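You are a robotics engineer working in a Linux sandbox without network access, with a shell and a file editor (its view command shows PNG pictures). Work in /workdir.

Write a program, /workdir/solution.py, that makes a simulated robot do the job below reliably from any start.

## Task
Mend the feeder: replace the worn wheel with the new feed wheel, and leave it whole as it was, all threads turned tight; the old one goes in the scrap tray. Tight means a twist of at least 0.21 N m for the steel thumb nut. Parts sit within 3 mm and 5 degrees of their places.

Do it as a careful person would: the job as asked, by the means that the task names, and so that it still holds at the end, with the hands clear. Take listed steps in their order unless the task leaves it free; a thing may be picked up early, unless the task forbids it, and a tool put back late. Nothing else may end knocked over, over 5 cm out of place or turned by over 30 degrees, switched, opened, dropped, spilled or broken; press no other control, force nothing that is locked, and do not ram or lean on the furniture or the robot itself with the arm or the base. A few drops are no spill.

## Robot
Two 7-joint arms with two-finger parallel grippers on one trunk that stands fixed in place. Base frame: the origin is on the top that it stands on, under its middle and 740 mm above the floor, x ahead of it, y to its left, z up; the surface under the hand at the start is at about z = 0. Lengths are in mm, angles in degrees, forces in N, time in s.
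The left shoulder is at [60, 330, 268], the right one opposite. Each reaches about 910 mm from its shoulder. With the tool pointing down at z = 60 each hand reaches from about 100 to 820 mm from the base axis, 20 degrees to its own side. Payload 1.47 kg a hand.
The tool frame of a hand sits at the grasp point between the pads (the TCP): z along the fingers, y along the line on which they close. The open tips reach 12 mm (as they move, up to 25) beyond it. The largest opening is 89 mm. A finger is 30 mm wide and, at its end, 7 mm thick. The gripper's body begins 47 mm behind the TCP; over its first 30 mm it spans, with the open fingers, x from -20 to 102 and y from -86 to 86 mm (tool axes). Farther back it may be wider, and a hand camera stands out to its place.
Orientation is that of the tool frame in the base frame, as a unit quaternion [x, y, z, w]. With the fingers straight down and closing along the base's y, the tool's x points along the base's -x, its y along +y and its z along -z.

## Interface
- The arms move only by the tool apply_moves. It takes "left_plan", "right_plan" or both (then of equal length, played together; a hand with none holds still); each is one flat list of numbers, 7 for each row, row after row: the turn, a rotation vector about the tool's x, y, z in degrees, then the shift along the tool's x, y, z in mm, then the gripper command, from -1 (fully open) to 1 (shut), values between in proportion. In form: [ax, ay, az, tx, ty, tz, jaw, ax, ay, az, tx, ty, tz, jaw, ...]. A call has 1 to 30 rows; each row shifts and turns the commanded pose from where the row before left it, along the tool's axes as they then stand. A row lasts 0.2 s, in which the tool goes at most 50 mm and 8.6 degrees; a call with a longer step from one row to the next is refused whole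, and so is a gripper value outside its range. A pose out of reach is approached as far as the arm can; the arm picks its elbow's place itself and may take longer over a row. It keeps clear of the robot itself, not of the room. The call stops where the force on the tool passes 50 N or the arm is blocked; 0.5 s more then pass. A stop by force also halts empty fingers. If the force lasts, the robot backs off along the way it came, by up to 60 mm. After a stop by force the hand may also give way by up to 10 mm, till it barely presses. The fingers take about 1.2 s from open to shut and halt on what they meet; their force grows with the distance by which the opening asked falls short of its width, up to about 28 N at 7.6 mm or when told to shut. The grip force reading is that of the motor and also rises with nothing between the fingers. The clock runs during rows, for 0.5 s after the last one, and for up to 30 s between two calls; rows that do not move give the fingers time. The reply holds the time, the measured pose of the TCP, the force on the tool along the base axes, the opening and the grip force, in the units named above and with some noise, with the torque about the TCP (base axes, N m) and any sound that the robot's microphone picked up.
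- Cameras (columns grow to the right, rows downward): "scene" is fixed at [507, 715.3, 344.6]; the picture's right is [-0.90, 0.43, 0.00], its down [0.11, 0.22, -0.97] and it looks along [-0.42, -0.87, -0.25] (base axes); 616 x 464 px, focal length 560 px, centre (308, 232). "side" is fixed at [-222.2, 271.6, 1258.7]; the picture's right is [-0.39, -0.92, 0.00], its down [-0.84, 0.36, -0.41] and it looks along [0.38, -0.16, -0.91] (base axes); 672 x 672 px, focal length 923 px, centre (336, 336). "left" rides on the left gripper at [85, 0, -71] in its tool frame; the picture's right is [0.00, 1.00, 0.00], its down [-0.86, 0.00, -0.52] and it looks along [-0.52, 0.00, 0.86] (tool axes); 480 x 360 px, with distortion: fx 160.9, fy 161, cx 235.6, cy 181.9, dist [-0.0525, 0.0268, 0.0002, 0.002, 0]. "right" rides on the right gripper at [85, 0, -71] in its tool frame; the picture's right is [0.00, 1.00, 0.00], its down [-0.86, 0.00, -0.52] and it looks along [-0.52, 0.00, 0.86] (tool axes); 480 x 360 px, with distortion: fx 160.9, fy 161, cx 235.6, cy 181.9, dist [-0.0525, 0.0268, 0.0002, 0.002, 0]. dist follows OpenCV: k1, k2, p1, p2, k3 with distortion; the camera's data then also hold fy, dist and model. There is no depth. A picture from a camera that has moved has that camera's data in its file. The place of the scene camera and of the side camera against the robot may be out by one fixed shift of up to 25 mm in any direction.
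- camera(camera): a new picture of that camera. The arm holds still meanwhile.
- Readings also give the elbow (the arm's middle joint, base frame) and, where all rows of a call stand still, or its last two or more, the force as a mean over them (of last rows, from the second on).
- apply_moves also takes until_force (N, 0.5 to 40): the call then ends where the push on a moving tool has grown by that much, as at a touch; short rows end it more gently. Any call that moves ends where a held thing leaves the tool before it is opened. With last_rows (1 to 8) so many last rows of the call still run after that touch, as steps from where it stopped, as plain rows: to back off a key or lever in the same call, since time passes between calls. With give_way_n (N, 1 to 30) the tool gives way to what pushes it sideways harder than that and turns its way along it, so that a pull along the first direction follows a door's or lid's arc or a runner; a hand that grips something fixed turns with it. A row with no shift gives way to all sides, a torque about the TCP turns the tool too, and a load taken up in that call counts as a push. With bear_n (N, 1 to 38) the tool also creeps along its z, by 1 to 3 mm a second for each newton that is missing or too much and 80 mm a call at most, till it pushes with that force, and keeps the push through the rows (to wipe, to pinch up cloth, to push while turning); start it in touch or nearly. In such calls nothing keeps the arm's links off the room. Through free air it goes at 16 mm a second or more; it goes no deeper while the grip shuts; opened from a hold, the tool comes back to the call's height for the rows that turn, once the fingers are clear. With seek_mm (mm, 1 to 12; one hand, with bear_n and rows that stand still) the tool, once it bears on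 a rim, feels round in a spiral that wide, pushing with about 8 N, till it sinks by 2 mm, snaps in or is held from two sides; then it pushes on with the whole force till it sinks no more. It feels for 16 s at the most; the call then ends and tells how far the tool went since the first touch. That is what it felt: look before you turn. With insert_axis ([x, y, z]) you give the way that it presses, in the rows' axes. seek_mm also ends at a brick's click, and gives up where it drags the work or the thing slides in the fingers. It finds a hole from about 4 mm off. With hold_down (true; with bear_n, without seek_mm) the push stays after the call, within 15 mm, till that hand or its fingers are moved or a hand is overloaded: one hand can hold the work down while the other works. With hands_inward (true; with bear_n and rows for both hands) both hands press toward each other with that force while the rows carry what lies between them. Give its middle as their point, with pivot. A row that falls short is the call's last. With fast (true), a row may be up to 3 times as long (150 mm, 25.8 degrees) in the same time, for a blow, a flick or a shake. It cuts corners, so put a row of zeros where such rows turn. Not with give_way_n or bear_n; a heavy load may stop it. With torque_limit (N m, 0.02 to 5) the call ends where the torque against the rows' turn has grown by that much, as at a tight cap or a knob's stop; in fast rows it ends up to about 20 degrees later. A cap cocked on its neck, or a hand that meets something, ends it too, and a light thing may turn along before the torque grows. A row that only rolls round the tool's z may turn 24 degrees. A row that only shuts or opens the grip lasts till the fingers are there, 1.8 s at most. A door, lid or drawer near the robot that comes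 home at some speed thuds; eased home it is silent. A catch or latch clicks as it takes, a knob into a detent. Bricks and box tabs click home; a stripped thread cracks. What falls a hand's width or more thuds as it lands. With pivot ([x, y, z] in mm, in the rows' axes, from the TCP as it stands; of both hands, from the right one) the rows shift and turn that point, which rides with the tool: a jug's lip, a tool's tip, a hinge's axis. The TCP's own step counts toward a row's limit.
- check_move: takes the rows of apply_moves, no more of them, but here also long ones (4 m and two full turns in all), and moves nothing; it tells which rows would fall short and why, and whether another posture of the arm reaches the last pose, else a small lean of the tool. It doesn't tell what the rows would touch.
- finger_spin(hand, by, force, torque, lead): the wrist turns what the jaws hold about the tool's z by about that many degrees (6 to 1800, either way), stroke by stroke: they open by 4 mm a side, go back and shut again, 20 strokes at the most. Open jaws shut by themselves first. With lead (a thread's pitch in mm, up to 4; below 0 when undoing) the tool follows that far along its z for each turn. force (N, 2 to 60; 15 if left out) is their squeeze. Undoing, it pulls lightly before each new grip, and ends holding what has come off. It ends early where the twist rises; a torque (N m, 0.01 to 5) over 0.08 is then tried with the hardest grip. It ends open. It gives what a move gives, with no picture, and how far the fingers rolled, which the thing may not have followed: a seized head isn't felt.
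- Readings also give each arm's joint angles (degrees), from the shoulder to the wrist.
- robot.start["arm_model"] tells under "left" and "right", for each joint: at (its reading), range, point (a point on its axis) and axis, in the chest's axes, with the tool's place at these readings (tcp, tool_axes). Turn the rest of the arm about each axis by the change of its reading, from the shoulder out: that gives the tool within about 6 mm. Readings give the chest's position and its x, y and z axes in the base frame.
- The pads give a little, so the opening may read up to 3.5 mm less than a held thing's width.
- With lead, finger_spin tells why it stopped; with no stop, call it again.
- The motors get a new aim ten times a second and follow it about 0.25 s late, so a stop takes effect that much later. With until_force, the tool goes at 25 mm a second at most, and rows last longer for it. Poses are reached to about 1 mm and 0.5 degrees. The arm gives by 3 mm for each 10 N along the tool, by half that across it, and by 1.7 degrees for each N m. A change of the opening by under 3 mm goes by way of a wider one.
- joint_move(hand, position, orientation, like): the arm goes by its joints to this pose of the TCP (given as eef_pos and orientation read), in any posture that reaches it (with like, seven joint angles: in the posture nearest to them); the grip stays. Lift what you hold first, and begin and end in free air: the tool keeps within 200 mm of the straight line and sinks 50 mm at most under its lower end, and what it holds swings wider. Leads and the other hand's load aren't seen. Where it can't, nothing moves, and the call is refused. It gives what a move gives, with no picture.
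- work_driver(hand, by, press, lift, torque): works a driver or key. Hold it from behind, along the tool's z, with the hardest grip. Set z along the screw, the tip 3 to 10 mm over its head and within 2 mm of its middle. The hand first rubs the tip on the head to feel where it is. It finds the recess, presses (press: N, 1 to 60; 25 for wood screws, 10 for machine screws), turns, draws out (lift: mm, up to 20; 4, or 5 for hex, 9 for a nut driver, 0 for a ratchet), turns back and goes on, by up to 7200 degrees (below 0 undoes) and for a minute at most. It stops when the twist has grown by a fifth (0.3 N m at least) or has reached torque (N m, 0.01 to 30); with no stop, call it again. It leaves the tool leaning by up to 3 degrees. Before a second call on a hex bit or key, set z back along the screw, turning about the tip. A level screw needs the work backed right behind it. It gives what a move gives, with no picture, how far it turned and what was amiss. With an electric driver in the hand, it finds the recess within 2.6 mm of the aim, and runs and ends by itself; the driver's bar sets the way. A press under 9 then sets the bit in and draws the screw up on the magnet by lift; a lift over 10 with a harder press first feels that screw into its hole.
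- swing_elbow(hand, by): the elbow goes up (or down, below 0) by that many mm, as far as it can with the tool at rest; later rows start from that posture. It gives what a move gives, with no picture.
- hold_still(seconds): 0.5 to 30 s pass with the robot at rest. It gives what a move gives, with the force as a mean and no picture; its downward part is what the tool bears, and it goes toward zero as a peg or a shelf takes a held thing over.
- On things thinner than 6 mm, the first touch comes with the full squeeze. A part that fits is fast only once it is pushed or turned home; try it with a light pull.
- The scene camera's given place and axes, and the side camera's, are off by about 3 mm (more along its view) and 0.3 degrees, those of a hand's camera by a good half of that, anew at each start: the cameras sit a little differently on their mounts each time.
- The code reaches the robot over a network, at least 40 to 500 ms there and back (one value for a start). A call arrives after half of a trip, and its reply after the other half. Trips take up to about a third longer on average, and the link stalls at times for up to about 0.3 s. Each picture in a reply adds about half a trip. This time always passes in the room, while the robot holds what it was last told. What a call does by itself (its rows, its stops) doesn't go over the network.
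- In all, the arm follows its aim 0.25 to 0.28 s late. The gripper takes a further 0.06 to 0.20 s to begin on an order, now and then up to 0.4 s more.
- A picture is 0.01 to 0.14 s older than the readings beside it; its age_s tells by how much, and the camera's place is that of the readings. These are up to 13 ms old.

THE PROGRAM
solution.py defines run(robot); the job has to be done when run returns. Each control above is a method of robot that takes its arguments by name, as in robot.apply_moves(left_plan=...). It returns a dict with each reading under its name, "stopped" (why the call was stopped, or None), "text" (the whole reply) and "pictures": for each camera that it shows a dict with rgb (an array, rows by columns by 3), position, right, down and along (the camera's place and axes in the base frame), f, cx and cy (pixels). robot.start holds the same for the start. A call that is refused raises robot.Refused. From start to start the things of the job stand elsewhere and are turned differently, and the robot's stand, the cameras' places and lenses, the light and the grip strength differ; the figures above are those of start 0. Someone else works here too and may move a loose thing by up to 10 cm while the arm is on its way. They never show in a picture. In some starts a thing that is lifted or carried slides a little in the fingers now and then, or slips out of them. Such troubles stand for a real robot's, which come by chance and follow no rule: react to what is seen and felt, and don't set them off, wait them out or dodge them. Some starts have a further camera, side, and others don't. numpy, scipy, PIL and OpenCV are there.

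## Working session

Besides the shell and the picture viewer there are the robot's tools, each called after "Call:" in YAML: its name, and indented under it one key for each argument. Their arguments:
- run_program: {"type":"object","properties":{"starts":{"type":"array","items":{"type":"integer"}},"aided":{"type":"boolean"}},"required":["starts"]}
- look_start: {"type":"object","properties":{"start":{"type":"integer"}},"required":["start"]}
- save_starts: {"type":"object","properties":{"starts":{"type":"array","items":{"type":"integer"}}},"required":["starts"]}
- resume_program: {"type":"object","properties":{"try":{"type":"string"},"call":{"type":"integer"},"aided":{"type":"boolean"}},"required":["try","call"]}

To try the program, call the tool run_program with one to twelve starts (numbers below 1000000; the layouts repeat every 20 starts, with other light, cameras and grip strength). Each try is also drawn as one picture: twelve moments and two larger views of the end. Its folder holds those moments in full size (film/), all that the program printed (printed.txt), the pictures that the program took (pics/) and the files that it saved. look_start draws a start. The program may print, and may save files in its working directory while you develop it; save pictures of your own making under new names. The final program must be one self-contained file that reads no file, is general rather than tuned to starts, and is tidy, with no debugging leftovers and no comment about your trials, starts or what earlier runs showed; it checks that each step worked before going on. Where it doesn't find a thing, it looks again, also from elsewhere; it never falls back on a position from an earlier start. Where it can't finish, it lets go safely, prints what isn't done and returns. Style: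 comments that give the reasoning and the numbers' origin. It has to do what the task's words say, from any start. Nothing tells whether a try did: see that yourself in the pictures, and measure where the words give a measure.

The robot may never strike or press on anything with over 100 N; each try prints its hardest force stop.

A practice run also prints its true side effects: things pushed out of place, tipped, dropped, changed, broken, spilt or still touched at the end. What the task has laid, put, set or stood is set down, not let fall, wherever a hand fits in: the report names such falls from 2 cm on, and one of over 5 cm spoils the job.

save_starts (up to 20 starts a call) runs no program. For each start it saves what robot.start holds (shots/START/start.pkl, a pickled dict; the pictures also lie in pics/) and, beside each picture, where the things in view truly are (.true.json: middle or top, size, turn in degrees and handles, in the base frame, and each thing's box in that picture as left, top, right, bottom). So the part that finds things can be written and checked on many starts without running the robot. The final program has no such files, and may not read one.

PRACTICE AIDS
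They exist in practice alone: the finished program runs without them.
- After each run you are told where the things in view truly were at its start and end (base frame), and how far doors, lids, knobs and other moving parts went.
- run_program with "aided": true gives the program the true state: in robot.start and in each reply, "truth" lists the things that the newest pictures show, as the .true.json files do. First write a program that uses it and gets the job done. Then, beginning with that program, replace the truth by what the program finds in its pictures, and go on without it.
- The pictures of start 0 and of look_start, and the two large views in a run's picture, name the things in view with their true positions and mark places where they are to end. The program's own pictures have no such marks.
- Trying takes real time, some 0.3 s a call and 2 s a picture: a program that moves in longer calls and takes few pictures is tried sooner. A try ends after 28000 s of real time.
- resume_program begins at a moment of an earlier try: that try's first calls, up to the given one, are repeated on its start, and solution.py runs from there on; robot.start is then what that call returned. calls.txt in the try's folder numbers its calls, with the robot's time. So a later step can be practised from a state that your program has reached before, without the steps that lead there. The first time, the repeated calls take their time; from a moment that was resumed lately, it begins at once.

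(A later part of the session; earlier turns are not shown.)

```bash
cd /workdir; ls; ls runs | tail; cat mk.sh; cat src/a_head.py src/b_see.py
```

```text
__pycache__
clean.py
e1.py
e10.py
e2.py
e3.py
e4.py
e5.py
e6.py
e7.py
e8.py
e9.py
lib0.py
lib1.py
mk.sh
mont.py
per.py
pics
pk.py
pr.sh
runs
s1.py
shots
solution.py
src
start0
t1.py
t2.py
t3.py
t4.py
t5.py
t6.py
tab.py
v
012_start23
012_start26
012_start29
012_start33
012_start37
013_start12
014_start20
014_start23
014_start29
014_start33
#!/bin/bash
cd /workdir
cat src/a_head.py src/b_see.py src/c_arm.py src/d_job.py > clean.py
if [ "$1" = clean ]; then cp clean.py solution.py; else cat clean.py src/z_dbg.py > solution.py; fi
python3 -m py_compile solution.py && python3 -m pyflakes clean.py 2>/dev/null; wc -l solution.py
"""Mend the wire feeder: swap the worn wheel for the new feed wheel.

The order is the leaflet's, first backward and then forward: thumb nuts, cover and collar come
off and are parked on the table, the worn wheel goes into the scrap tray, then the new wheel,
the collar, the cover and the nuts go on. The left hand does all of it and sees with its own
camera; the right arm waits at the side.

Lengths are in mm, angles in degrees, forces in N, twists in N m, all in the base frame unless
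said otherwise. The hand's attitude is given by its heading (where its camera side points, seen
from above) and its lean (about the line on which the fingers close; 0 is straight down).
"""
from dataclasses import dataclass

import cv2
import numpy as np
from scipy.ndimage import distance_transform_edt, gaussian_filter1d, map_coordinates
from scipy.optimize import least_squares
from scipy.spatial.transform import Rotation

# The feeder, as measured with the hand camera and by touch. Its own frame has the origin under
# the middle of the cover and x toward the motor.
COVER_SIZE = (98., 180.)
TAB = (3.5, 0.)                      # the cover's handle, a black bar along y
SHAFT = (-23., 0.)                   # the feed wheel's shaft; the corners of its hex point along x
STUDS = ((-31., -72.), (-31., 72.))
FEEDER_BLOCKS = ((-85, 70, 111, 8),  # from x, to x, half width, top: foot plate,
                 (-74, 63, 95, 48),  # deck,
                 (60, 138, 26, 55),  # motor,
                 (-49, 49, 90, 111))  # and all that stands on the deck
HUB_RADIUS = 16.3                    # the wheels' steel hub
BORE_RADIUS = 7.0                    # halfway between the flats and the corners of their hex bore
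TRAY_SIZE = (110., 130.)
TRAY_RIM, TRAY_FLOOR = 28., 4.

TRAVEL_Z = 170.      # a carried part then passes over the cover's handle by 25 mm
OVERVIEW_Z = 320.    # the fingers then pass over the leaflet, which is 265 mm high
WRIST_SWING = 120.   # the wrist's free roll either way from "camera away from the shoulder"

TIGHT = 0.21         # what the task asks of a thumb nut
THREAD_PITCH = 1.    # M6
THREAD_TURNS = 6.5   # from the stud's tip to the cover

# Lowest and highest hue (degrees), saturation and value, once the picture is balanced so that the
# green mat has its usual colour MAT.
MAT = (80., 108., 96.)
COLOURS = {'mat': ((115, .14, .12), (190, 1, 9)),
           'yellow': ((40, .3, .3), (72, 1, 9)),
           'brass': ((32, .3, .1), (66, 1, 9)),
           'orange': ((14, .4, .42), (39, 1, 9)),
           'brown': ((5, .2, .1), (42, 1, .55)),
           'red': ((-20, .35, .15), (12, 1, 9))}


class Mishap(Exception):
    """A step did not work out; it may be tried again."""


@dataclass(eq=False)
class Part:
    name: str
    colour: str
    radius: float        # of the circle round it
    height: float
    width: tuple         # least and most that the gripper reads with it between the pads
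    opening: float       # to which the fingers open round it
    grip_z: float        # the TCP over its underside; the fingertips then stay 2 to 4 mm higher
    seat: tuple          # its place in the feeder's frame: x, y and the height of its underside
    state: str = 'seated'    # or 'loose', 'held', 'scrapped'
    xy: np.ndarray = None    # where it was last seen or left
    yaw: float = 0.
    floor: float = 0.        # the height of its underside there
    turns: float = 0.        # of a nut on its stud: how far it is from the cover


def wrap(angle, period=360.):
    return (angle + period / 2) % period - period / 2


def turned(xy, angle):
    """Points in the plane, turned about the origin."""
    c, s = np.cos(np.radians(angle)), np.sin(np.radians(angle))
    return np.asarray(xy, float) @ np.array([[c, s], [-s, c]])


def bearing(vector):
    return np.degrees(np.arctan2(vector[1], vector[0]))


def tool_axes(heading, lean=0.):
    return Rotation.from_euler('ZXY', [heading, 180, lean], degrees=True).as_matrix()


def grid(xs, ys):
    return np.stack(np.meshgrid(xs, ys, indexing='ij'), -1)


def at_height(xy, z):
    xy = np.asarray(xy, float)
    return np.concatenate([xy, np.broadcast_to(z, xy.shape[:-1])[..., None]], -1)


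# ---------------------------------------------------------------------------------------- seeing

class View:
    """A picture of the hand camera, with the means to project points into it."""

    def __init__(self, picture, mount):
        rgb = picture['rgb'].astype(np.float32)
        rgb[280:] = 0   # the gripper's own body, which mirrors the mat
        # The mat fills much of every picture, so it serves as the grey card.
        hue, saturation, _ = cv2.split(cv2.cvtColor(rgb / 255, cv2.COLOR_RGB2HSV))
        mat = (hue > 100) & (hue < 190) & (saturation > .18)
        if mat.mean() > .03:
            rgb *= np.float32(MAT) / np.median(rgb[mat], axis=0)
        self.rgb = rgb / 255
        u, _, vt = np.linalg.svd(np.array([picture[k] for k in ('right', 'down', 'along')], float))
        self.given_axes, self.given_place = u @ vt, np.array(picture['position'], float)
        self.focal = np.array([picture['f'], picture.get('fy', picture['f'])])
        self.centre = np.array([picture['cx'], picture['cy']])
        self.distortion = picture.get('dist', np.zeros(5))
        self.set_mount(mount)

    def set_mount(self, mount):
        """mount: how the camera truly sits against its given pose; a shift and a turn, in its axes."""
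        self.place = self.given_place + mount[:3] @ self.given_axes
        self.axes = Rotation.from_rotvec(mount[3:], degrees=True).as_matrix() @ self.given_axes

    def project(self, points):
        q = (points - self.place) @ self.axes.T
        depth = np.maximum(q[..., 2], 1.)
        x, y = q[..., 0] / depth, q[..., 1] / depth
        r2 = x * x + y * y
        k1, k2, p1, p2, k3 = self.distortion
        gain = 1 + r2 * (k1 + r2 * (k2 + r2 * k3))
        pixels = np.stack([x * gain + 2 * p1 * x * y + p2 * (r2 + 2 * x * x),
                           y * gain + 2 * p2 * x * y + p1 * (r2 + 2 * y * y)], -1)
        pixels = pixels * self.focal + self.centre
        pixels[r2 > 5] = -1000   # beyond the picture's corners the lens model means nothing
        return pixels

    def colours(self, xy, z):
        """The colours seen at a 2-D array of points on the level z; black outside the picture."""
        pixels = self.project(at_height(xy, z)).astype(np.float32)
        return cv2.remap(self.rgb, pixels[..., 0], pixels[..., 1], cv2.INTER_LINEAR)

    def contrast(self, colour):
        """A grey picture in which things of this colour stand out from the mat and from steel."""
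        if colour == 'brass':
            # Its top is often far brighter than its side, so brightness is divided out.
            return (self.rgb[..., 0] - self.rgb[..., 2]) / (self.rgb.sum(-1) + .1)
        weights = {'yellow': (.5, .5, -1), 'orange': (1, -.5, -.5), 'brown': (1, -.5, -.5),
                   'black': (0, -1, 0)}[colour]
        # The lens blurs light, not grey levels; with this power an edge stays where it is.
        return self.rgb ** 1.4 @ np.float32(weights)


def coloured(rgb, colour):
    hsv = cv2.cvtColor(rgb, cv2.COLOR_RGB2HSV)
    if colour == 'black':
        # Black steel may shine grey, but it is never as green or as bright as the mat.
        value = hsv[..., 2]
        return (value > .005) & (value < .42) & (rgb[..., 1] - rgb[..., 0] < .02 + .08 * value) \
            & (rgb[..., 0] - rgb[..., 2] < .04)
    hsv[..., 0] = (hsv[..., 0] + 60) % 360 - 60
    low, high = COLOURS[colour]
    return np.all((hsv >= low) & (hsv <= high), -1)


def patches(view, colour, z, near, reach, step):
    """The box round each patch of a colour, taken to lie at z: middle, short and long side, the
    short side's bearing, and how much of the box the patch's hull fills."""
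    k = np.arange(-reach, reach, step)
    points = grid(near[0] + k, near[1] + k)
    mask = coloured(view.colours(points, z), colour).astype(np.uint8)
    mask = cv2.morphologyEx(mask, cv2.MORPH_OPEN, np.ones((3, 3), np.uint8))
    for contour in cv2.findContours(mask, cv2.RETR_EXTERNAL, cv2.CHAIN_APPROX_SIMPLE)[0]:
        hull = cv2.convexHull(points[contour[:, 0, 1], contour[:, 0, 0]].astype(np.float32))
        middle, (a, b), angle = cv2.minAreaRect(hull)
        if min(a, b) > 8:
            yield (np.array(middle), min(a, b) + step, max(a, b) + step,
                   angle if a < b else angle + 90, cv2.contourArea(hull) / (a * b))


def ring(radius, count=48):
    angles = np.linspace(0, 2 * np.pi, count, endpoint=False)
    return radius * np.stack([np.cos(angles), np.sin(angles)], -1)


def share(view, colour, middle, radii, z):
    """How much of some circles round a point has this colour."""
    return coloured(view.colours(np.array([middle + ring(r) for r in radii]), z), colour).mean()


# An outline is an array with a row for each of its points: x, y, the outward normal's x and y,
# the thickness of the slab below it, and 1 or -1 as the part's colour lies inside or outside.

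def round_outline(radius, thickness, sense=1):
    normals = ring(1.)
    return np.c_[radius * normals, normals, np.tile([thickness, sense], (len(normals), 1))]


def cover_outline():
    a, b = COVER_SIZE[0] / 2, COVER_SIZE[1] / 2
    rows = [(s * a, t, s, 0, 4, 1) for s in (1, -1) for t in np.arange(4 - b, b - 3, 3)]
    return np.array(rows + [(t, s * b, 0, s, 4, 1) for s in (1, -1) for t in np.arange(4 - a, a - 3, 3)])


def outline_of(part):
    if part.colour == 'yellow':
        return cover_outline()
    if part.colour in ('orange', 'brown'):
        return np.r_[round_outline(part.radius - .5, part.height), round_outline(HUB_RADIUS, 0, -1)]
    # A nut's head stands on a narrower neck, which is hidden from above.
    return round_outline(part.radius - .4, 10 if part.colour == 'black' else part.height)


def pose_axes(pose):
    """A part's pose is the middle of its top face, its yaw, and its tilts about the base's x and y."""
    return (Rotation.from_rotvec([pose[4], pose[5], 0], degrees=True)
            * Rotation.from_euler('z', pose[3], degrees=True)).as_matrix()


def silhouette(view, outline, pose):
    """Where an outline lies in a picture, and the direction there in which the part's colour ends."""
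    axes = pose_axes(pose)
    points = pose[:3] + outline[:, :2] @ axes[:, :2].T
    normals = outline[:, 2:4] @ axes[:, :2].T
    # Where the camera sees a side face, the silhouette is that face's lower edge.
    facing = np.sum((view.place - points) * normals, 1) > 0
    points -= (facing * outline[:, 4])[:, None] * axes[:, 2]
    pixels = view.project(points)
    along = view.project(points + .05 * np.cross(axes[:, 2], normals)) - pixels
    along /= np.maximum(np.linalg.norm(along, axis=1, keepdims=True), 1e-9)
    return pixels, along[:, ::-1] * (-1, 1) * outline[:, 5:6]


def edges_near(contrast, pixels, directions, reach):
    """The steepest fall of a contrast picture within reach (px) of each point, and which are real."""
    offsets = np.arange(-reach - 2, reach + 2.1, .25)
    line = pixels[:, None] + offsets[:, None] * directions[:, None]
    profile = map_coordinates(contrast, [line[..., 1], line[..., 0]], order=1, cval=np.nan)
    fall = -4 * gaussian_filter1d(profile, 3, axis=1, order=1, mode='nearest')
    in_picture = np.isfinite(fall).all(1)
    fall = np.nan_to_num(fall)
    peak = 8 + np.argmax(fall[:, 8:-8], 1)
    a, b, c = (fall[np.arange(len(fall)), peak + i] for i in (-1, 0, 1))
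    # A hidden stretch of the outline shows only noise, far weaker than the stretches in view.
    real = in_picture & (b >= np.maximum(a, c)) & (b > max(.008, .2 * np.percentile(b, 80)))
    offset = offsets[peak] + .125 * (a - c) / np.minimum(a - 2 * b + c, -1e-9)
    return pixels + offset[:, None] * directions, real


def fit_part(views, part, pose, doubt, calibrate=False):
    """Fit a part's outline to its edges in one or more pictures.

    doubt: how far each of the pose's six figures may be off. Returns the pose, the share of the
    outline that was found within half a pixel, and (with calibrate) the camera's mount.
    """
    outline = outline_of(part)
    contrasts = [view.contrast(part.colour) for view in views]
    # Unknown are the pose, how far blur moves all edges outward (px), and perhaps the mount, which
    # the robot's description puts within about 2 mm and 0.2 degrees.
    first = np.r_[pose, np.zeros(7 if calibrate else 1)]
    doubt = np.r_[np.maximum(doubt, 1e-3), .3, [2, 2, 2, .25, .25, .25] * calibrate]

    def predict(x):
        for view in views:
            if calibrate:
                view.set_mount(x[7:])
            yield silhouette(view, outline, x[:6])

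    def misses(x):
        return np.concatenate([(np.sum((edge - pixels) * directions, 1) - x[6])[real]
                               for (edge, real), (pixels, directions) in zip(found, predict(x))])

    def cost(x):
        # Edges are good to a quarter pixel; the logarithm keeps false ones from pulling.
        miss = misses(x) / .25
        return np.r_[.5 * np.sign(miss) * np.sqrt(np.log1p(miss ** 2)), (x - first) / doubt]

    x = first
    for reach in (7, 4, 2, 2) if part.colour == 'yellow' else (4, 3, 2):
        found = [edges_near(c, *where, reach) for c, where in zip(contrasts, predict(x))]
        # A rough start has many points far from their edges, so first let all of them pull.
        if reach > 2:
            x = least_squares(lambda v: np.r_[misses(v), (v - first) / doubt], x, loss='soft_l1',
                              x_scale=doubt).x
        x = least_squares(cost, x, x_scale=doubt).x
    return x[:6], np.sum(np.abs(misses(x)) < .5) / (len(outline) * len(views)), x[7:]


def bore_yaw(view, pose):
    """The bearing of a corner of a wheel's hex bore: on a circle between flats and corners the
    bore shows six times, so the phase of the sixth harmonic gives it."""
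    points = np.array([ring(r, 72) for r in (BORE_RADIUS - .4, BORE_RADIUS, BORE_RADIUS + .4)])
    axes = pose_axes(np.r_[pose[:3], 0, pose[4:]])
    points = pose[:3] + points @ axes[:, :2].T
    grey = view.colours(points[..., :2], points[..., 2]).mean((0, 2))
    darkness = -np.minimum(grey, np.percentile(grey, 70))   # without the glints on the bore's edge
    return -np.degrees(np.angle(np.fft.rfft(darkness)[6])) / 6


def spot_cover(view, cover, floor, near):
    """The cover's pose in a picture that shows all of it, or None."""
    top = floor + cover.height
    for middle, short, long, yaw, fill in patches(view, 'yellow', top, near, 450, 2.):
        # The steel deck mirrors the cover and may add to the patch.
        if -16 < short - COVER_SIZE[0] < 36 and -16 < long - COVER_SIZE[1] < 36 and fill > .8:
            pose, found, _ = fit_part([view], cover, np.r_[middle, top, yaw, 0, 0], (5, 5, 0, 3, 0, 0))
            # The stud holes, or the nuts over them, tell its one long side from the other.
            plain = [sum(share(view, 'yellow', pose[:2] + turned(stud, pose[3] + flip), (1, 2, 3), top)
                         for stud in STUDS) for flip in (0, 180)]
            if found > .3 and abs(plain[0] - plain[1]) > .4:
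                pose[3] = wrap(pose[3] + 180 * np.argmin(plain))
                return pose
    return None


def spot_round(view, part, floor, near, reach):
    """The poses of all round parts of this kind that stand on this level, nearest first."""
    poses = []
    top, size = floor + part.height, 2 * part.radius
    for middle, short, long, _, _ in patches(view, part.colour, top - part.height / 2, near, reach, 1.):
        # Seen aslant, a part looks longer by its height times the slant.
        slant = np.linalg.norm(middle - view.place[:2]) / (view.place[2] - top)
        if not (.7 * size < short < 1.25 * size and long < 1.25 * size + slant * part.height):
            continue
        pose, found, _ = fit_part([view], part, np.r_[middle, top, 0, 0, 0], (5, 5, 0, 0, 0, 0))
        # The leaflet shows all these parts too, but on white paper.
        clear = part.radius + slant * part.height
        if found > .3 and (floor > 0 or share(view, 'mat', pose[:2], (clear + 6, clear + 12), 0) > .25):
            if part.colour in ('orange', 'brown'):
                pose[3] = bore_yaw(view, pose)
            poses.append(pose)
    return sorted(poses, key=lambda p: np.linalg.norm(p[:2] - near))


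def spot_tray(view, near):
    """The tray's middle and the bearing of its short side, and whether all of it is in view."""
    best = None
    for middle, short, long, yaw, _ in patches(view, 'red', TRAY_RIM, near, 500, 2.):
        # The near walls add some 5 mm to the rim's size.
        error = abs(short - 5 - TRAY_SIZE[0]) + abs(long - 5 - TRAY_SIZE[1])
        if short > 60 and error < 80 and (best is None or error < best[0]):
            best = error, middle, yaw
    return best and (best[1], best[2], best[0] < 18)
```

```bash
cd /workdir; cat src/c_arm.py src/z_dbg.py
```

```text
# ---------------------------------------------------------------------------------------- moving

def fingertip(opening):
    """How far the tips reach beyond the TCP; the fingers swing on links, so it varies."""
    return np.interp(opening, (0, 22, 40, 52, 60, 70, 89), (24.3, 25.4, 24.3, 22.7, 21.2, 18.8, 12.4))


def hand_points(opening):
    """Points on the skin of the hand, in the tool's frame: fingers, links, camera and wrist."""
    tip = fingertip(opening)
    finger = ((0, tip), (8, tip), (12, 0), (22, -22), (42, -47), (42, -77))
    points = [(x, side * (opening / 2 + out), z) for side in (-1, 1) for x in (-15, 0, 15) for out, z in finger]
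    points += [(x, y, -47) for x in (40, 60, 80, 102) for y in (-22, 0, 22)]
    return np.r_[points, at_height(ring(50, 12), -77), at_height(ring(55, 12), -160)]


class Arm:
    def __init__(self, robot, side):
        self.robot, self.side = robot, side
        self.sign = 1 if side == 'left' else -1
        self.shoulder = np.array([60., 330. * self.sign])
        self.reading = robot.start
        self.jaw = -1.
        self.load = None   # the part that is being carried

    def read(self, name):
        return np.array(self.reading[f'{self.side}_{name}'], float)

    @property
    def place(self):
        return self.read('eef_pos')

    @property
    def axes(self):
        return Rotation.from_quat(self.read('orientation')).as_matrix()

    @property
    def heading(self):
        return bearing(self.axes[:2, 1]) + 90

    @property
    def lean(self):
        fingers = self.axes[:, 2]
        return np.degrees(np.arctan2(turned(fingers[:2], -self.heading)[0], -fingers[2]))

    def outward(self, xy):
        """The heading at which the wrist is in the middle of its range."""
        return bearing(xy[:2] - self.shoulder)

    def twist(self, xy, heading):
        return wrap(heading - self.outward(xy))

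    def holds(self, part):
        return part.width[0] <= self.read('gripper_width') <= part.width[1]

    def rows(self, places, heading, lean, step, turn=8.):
        """Rows along a chain of places from the measured pose, ending in this attitude. The wrist's
        twist changes evenly on the way, so it never passes the end of its range."""
        chain = np.vstack([self.place, places])
        run = np.r_[0, np.cumsum(np.linalg.norm(np.diff(chain, axis=0), axis=1) + 1e-6)]
        twists = self.twist(chain[0], self.heading), self.twist(chain[-1], heading)
        count = max(1, int(np.ceil(run[-1] / step)))
        while True:
            rows, place, axes = [], self.place, self.axes
            for t in np.arange(1, count + 1) / count:
                to = np.array([np.interp(t * run[-1], run, chain[:, i]) for i in range(3)])
                to_axes = tool_axes(self.outward(to) + np.interp(t, (0, 1), twists),
                                    np.interp(t, (0, 1), (self.lean, lean)))
                rows.append([*Rotation.from_matrix(axes.T @ to_axes).as_rotvec(degrees=True),
                             *(axes.T @ (to - place)), self.jaw])
                place, axes = to, to_axes
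            if np.linalg.norm(np.array(rows)[:, :3], axis=1).max() <= turn:
                return rows
            count += 1

    def play(self, rows, **guard):
        """Run rows; returns why they were stopped, or None."""
        for first in range(0, len(rows), 30):
            plan = [float(v) for row in rows[first:first + 30] for v in row]
            self.reading = self.robot.apply_moves(**{f'{self.side}_plan': plan}, **guard)
            if self.load and not self.holds(self.load):
                raise Mishap(f'the {self.load.name} slipped out of the fingers')
            if self.reading['stopped']:
                break
        return self.reading['stopped']

    def move(self, places, heading=None, lean=None):
        """Go through free air along a chain of places."""
        places = np.reshape(places, (-1, 3))
        heading = self.heading if heading is None else heading
        lean = self.lean if lean is None else lean
        stopped = self.play(self.rows(places, heading, lean, 25. if self.load else 40.))
        # A move that falls short is not reported as stopped, so the place is checked too.
        if stopped or np.linalg.norm(self.place - places[-1]) > 10:
            raise Mishap(f'the arm did not get to {np.round(places[-1])}: {stopped or "it fell short"}')

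    def settle(self, place, heading, lean=0., tolerance=.35):
        """Go to a pose and work off the millimetre or two that friction in the joints leaves."""
        self.move(place, heading, lean)
        for _ in range(5):
            error = place - self.place
            if np.linalg.norm(error[:2]) < tolerance and abs(error[2]) < 2 * tolerance:
                break
            self.move(self.place + .7 * error, heading, lean)

    def feel(self, z, force, step=2.):
        """Go straight up or down to z, or till the hand meets something; returns whether it did.

        The arm stops a quarter second late, which at 10 mm/s adds some 8 N. Friction in the joints
        may feel like a touch, so a touch counts only when a second try gets no farther.
        """
        for _ in range(8):
            before = self.place[2]
            count = max(1, int(np.ceil(abs(z - before) / step)))
            shift = self.axes.T @ (0, 0, (z - before) / count)
            if not self.play([[0, 0, 0, *shift, self.jaw]] * count, until_force=force):
                return False
            if abs(self.place[2] - before) < 1.:
                break
            step = 1.
        return True

    def seek(self, width):
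        """Let the arm feel round in a spiral till the held part sinks onto its pin."""
        self.play([[0] * 6 + [self.jaw]] * 3, bear_n=6, seek_mm=width)

    def set_opening(self, opening):
        self.jaw = 1 - 2 * opening / 89

    def jaws(self, opening):
        """Move the fingers alone, and wait for them; 0 is the hardest grip."""
        self.load = None
        self.set_opening(opening)
        self.play([[0] * 6 + [self.jaw]])

    def roll(self, angle, step=24., sink=0.):
        """Rows that turn the tool about its own axis, clockwise from above, and sink as they go."""
        count = max(1, int(np.ceil(abs(angle) / step)))
        return [[0, 0, angle / count, 0, 0, sink / count, self.jaw]] * count

    def clear_of_robot(self, xy, at_most=np.inf):
        """The nearest place at which hand and load stay clear of the arm's column and of the mast."""
        for post in (self.shoulder, np.zeros(2)):
            away = xy - post
            xy = post + away * max(1., min(185., at_most) / np.linalg.norm(away))
        return xy

    def route(self, place):
        """Up to the travelling height, across, and down to a place."""
        start = self.place
        z = max(TRAVEL_Z, start[2], place[2])
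        line = np.linspace(start[:2], place[:2], 9)
        return np.r_[at_height([start[:2], *map(self.clear_of_robot, line[1:-1]), place[:2]], z), [place]] \
            if np.linalg.norm(line[-1] - line[0]) > 90 else np.array([[*start[:2], z], [*place[:2], z], place])

    def rise(self):
        """Draw the hand back along its fingers to the travelling height."""
        fingers, missing = self.axes[:, 2], TRAVEL_Z - self.place[2]
        if missing > 5:
            self.move(self.place + fingers * missing / fingers[2])

    def travel(self, place, heading, lean=0.):
        self.rise()
        route = self.route(np.asarray(place, float))
        self.move(route[:-1], heading, lean)
        if route[-2, 2] > route[-1, 2] + 1:
            self.move(route[-1], heading, lean)

    def reaches(self, places, heading, lean):
        """Whether the arm can travel to the first of these places and go on along the others."""
        route = np.r_[self.route(places[0]), places[1:]]
        rows = self.rows(route[:-len(places)], heading, lean, 60., 20.)
        # The rows of the last stretch begin where the first stretch ends.
        axes, place = tool_axes(heading, lean), route[-len(places) - 1]
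        for to in places:
            rows.append([0, 0, 0, *(axes.T @ (to - place)), self.jaw])
            place = to
        if len(rows) > 30:
            return False
        reply = self.robot.check_move(**{f'{self.side}_plan': [float(v) for row in rows for v in row]})
        return 'fall short' not in reply['text']

    def unfold(self, place, heading):
        """Go by the joints to a pose high up, with the elbow up and the wrist unwound: from this
        posture the arm reaches the whole table, which it doesn't from every posture."""
        # A joint move may sink by 50 mm, so it begins and ends well over the leaflet.
        self.move([*self.place[:2], max(self.place[2], place[2])])
        like = [-self.sign * self.outward(place), -30, 0, 130, 0, 80, self.sign * self.twist(place, heading)]
        self.reading = self.robot.joint_move(
            hand=self.side, position=[float(v) for v in place], like=[float(v) for v in like],
            orientation=Rotation.from_matrix(tool_axes(heading)).as_quat().tolist())




# ---- development wrapper
import pickle as _pk, sys as _sys, builtins as _bi, traceback as _tb
_LOG = open('log.txt', 'w')
_N = [0, 0., 0]
def _log(*a): _LOG.write(' '.join(map(str, a)) + '\n'); _LOG.flush()
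def print(*a):
    _log('##', *a)
    if not str(a[0]).isupper(): _bi.print(f'[{_N[1]:.0f} #{_N[0]}]', *a)
def _where():
    f = _sys._getframe(2); n = []
    while f:
        if f.f_code.co_name not in ('play', '<lambda>', 'attempt', 'run', '_run', '<module>', '<genexpr>', 'call') and f.f_globals is globals(): n.append(f.f_code.co_name)
        f = f.f_back
    return '>'.join(n[::-1])
class _Spy:
    def __init__(s, r): s.r = r; s.start = r.start; s.Refused = r.Refused; s.last = r.start
    def __getattr__(s, name):
        def call(**kw):
            _N[0] += 1
            try: r = getattr(s.r, name)(**kw)
            except s.r.Refused as e:
                _log(_N[0], _where(), name, 'REFUSED', e); raise
            if name == 'camera':
                _N[2] += 1
                r2 = dict(r); l = s.last
                r2['pose'] = (np.array(l['left_eef_pos']), Rotation.from_quat(l['left_orientation']).as_matrix(), l['left_gripper_width']); r2['mount'] = _JOB[0].mount; r2['where'] = _where()
                r2['feeder'] = (_JOB[0].feeder, _JOB[0].feeder_yaw)
                _pk.dump(r2, open('p%03d.pkl' % _N[2], 'wb'))
                _log(_N[0], _where(), 'PIC', _N[2], [(t['name'][-6:], *map(int, t['centre']), int(t['yaw']), t['tilt']) for t in r.get('truth', []) if 'centre' in t and t['name'] not in ('leaflet', 'pinch roller')])
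            elif name == 'check_move':
                if 'fall short' in r['text']: _log(_N[0], _where(), 'CHK', r['text'][:200].replace('\n', ' '))
            else:
                s.last = r; _N[1] = r['time_s']; h = 'right' if 'right_plan' in kw or kw.get('hand') == 'right' else 'left'
                R = Rotation.from_quat(r[h + '_orientation']).as_matrix()
                extra = {k: r[k] for k in r if not k.startswith(('left_', 'right_', 'chest', 'left j', 'right j')) and k not in ('stopped', 'text', 'time_s', 'pictures', 'truth', 'arm_model')}
                _log(_N[0], f"[{r['time_s']:.1f}]", _where(), r[h + '_eef_pos'], 'h%.1f' % (bearing(R[:2, 1]) + 90), 'tl', (R[:2, 2] * 57.3).round(1), 'F', r[h + '_wrist_force'], 'Tz', r[h + '_wrist_torque'][2], 'w', r[h + '_gripper_width'], 'g', r[h + '_grasp_force'], ('STOP ' + r['stopped'][11:130]) if r['stopped'] else '', extra or '')
            return r
        return call
_JOB = []
_init = Job.__init__
def _init2(self, robot): _init(self, robot); _JOB.append(self)
Job.__init__ = _init2
_run = run
def run(robot):
    np.set_printoptions(precision=2, suppress=True, linewidth=250)
    try: _run(_Spy(robot))
    except Exception:
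        _log(_tb.format_exc()); raise
    finally:
        j = _JOB[0]; _pk.dump(dict(bare=j.bare, feeder=j.feeder, yaw=j.feeder_yaw, mount=j.mount, tray=j.tray), open('end.pkl', 'wb'))
```

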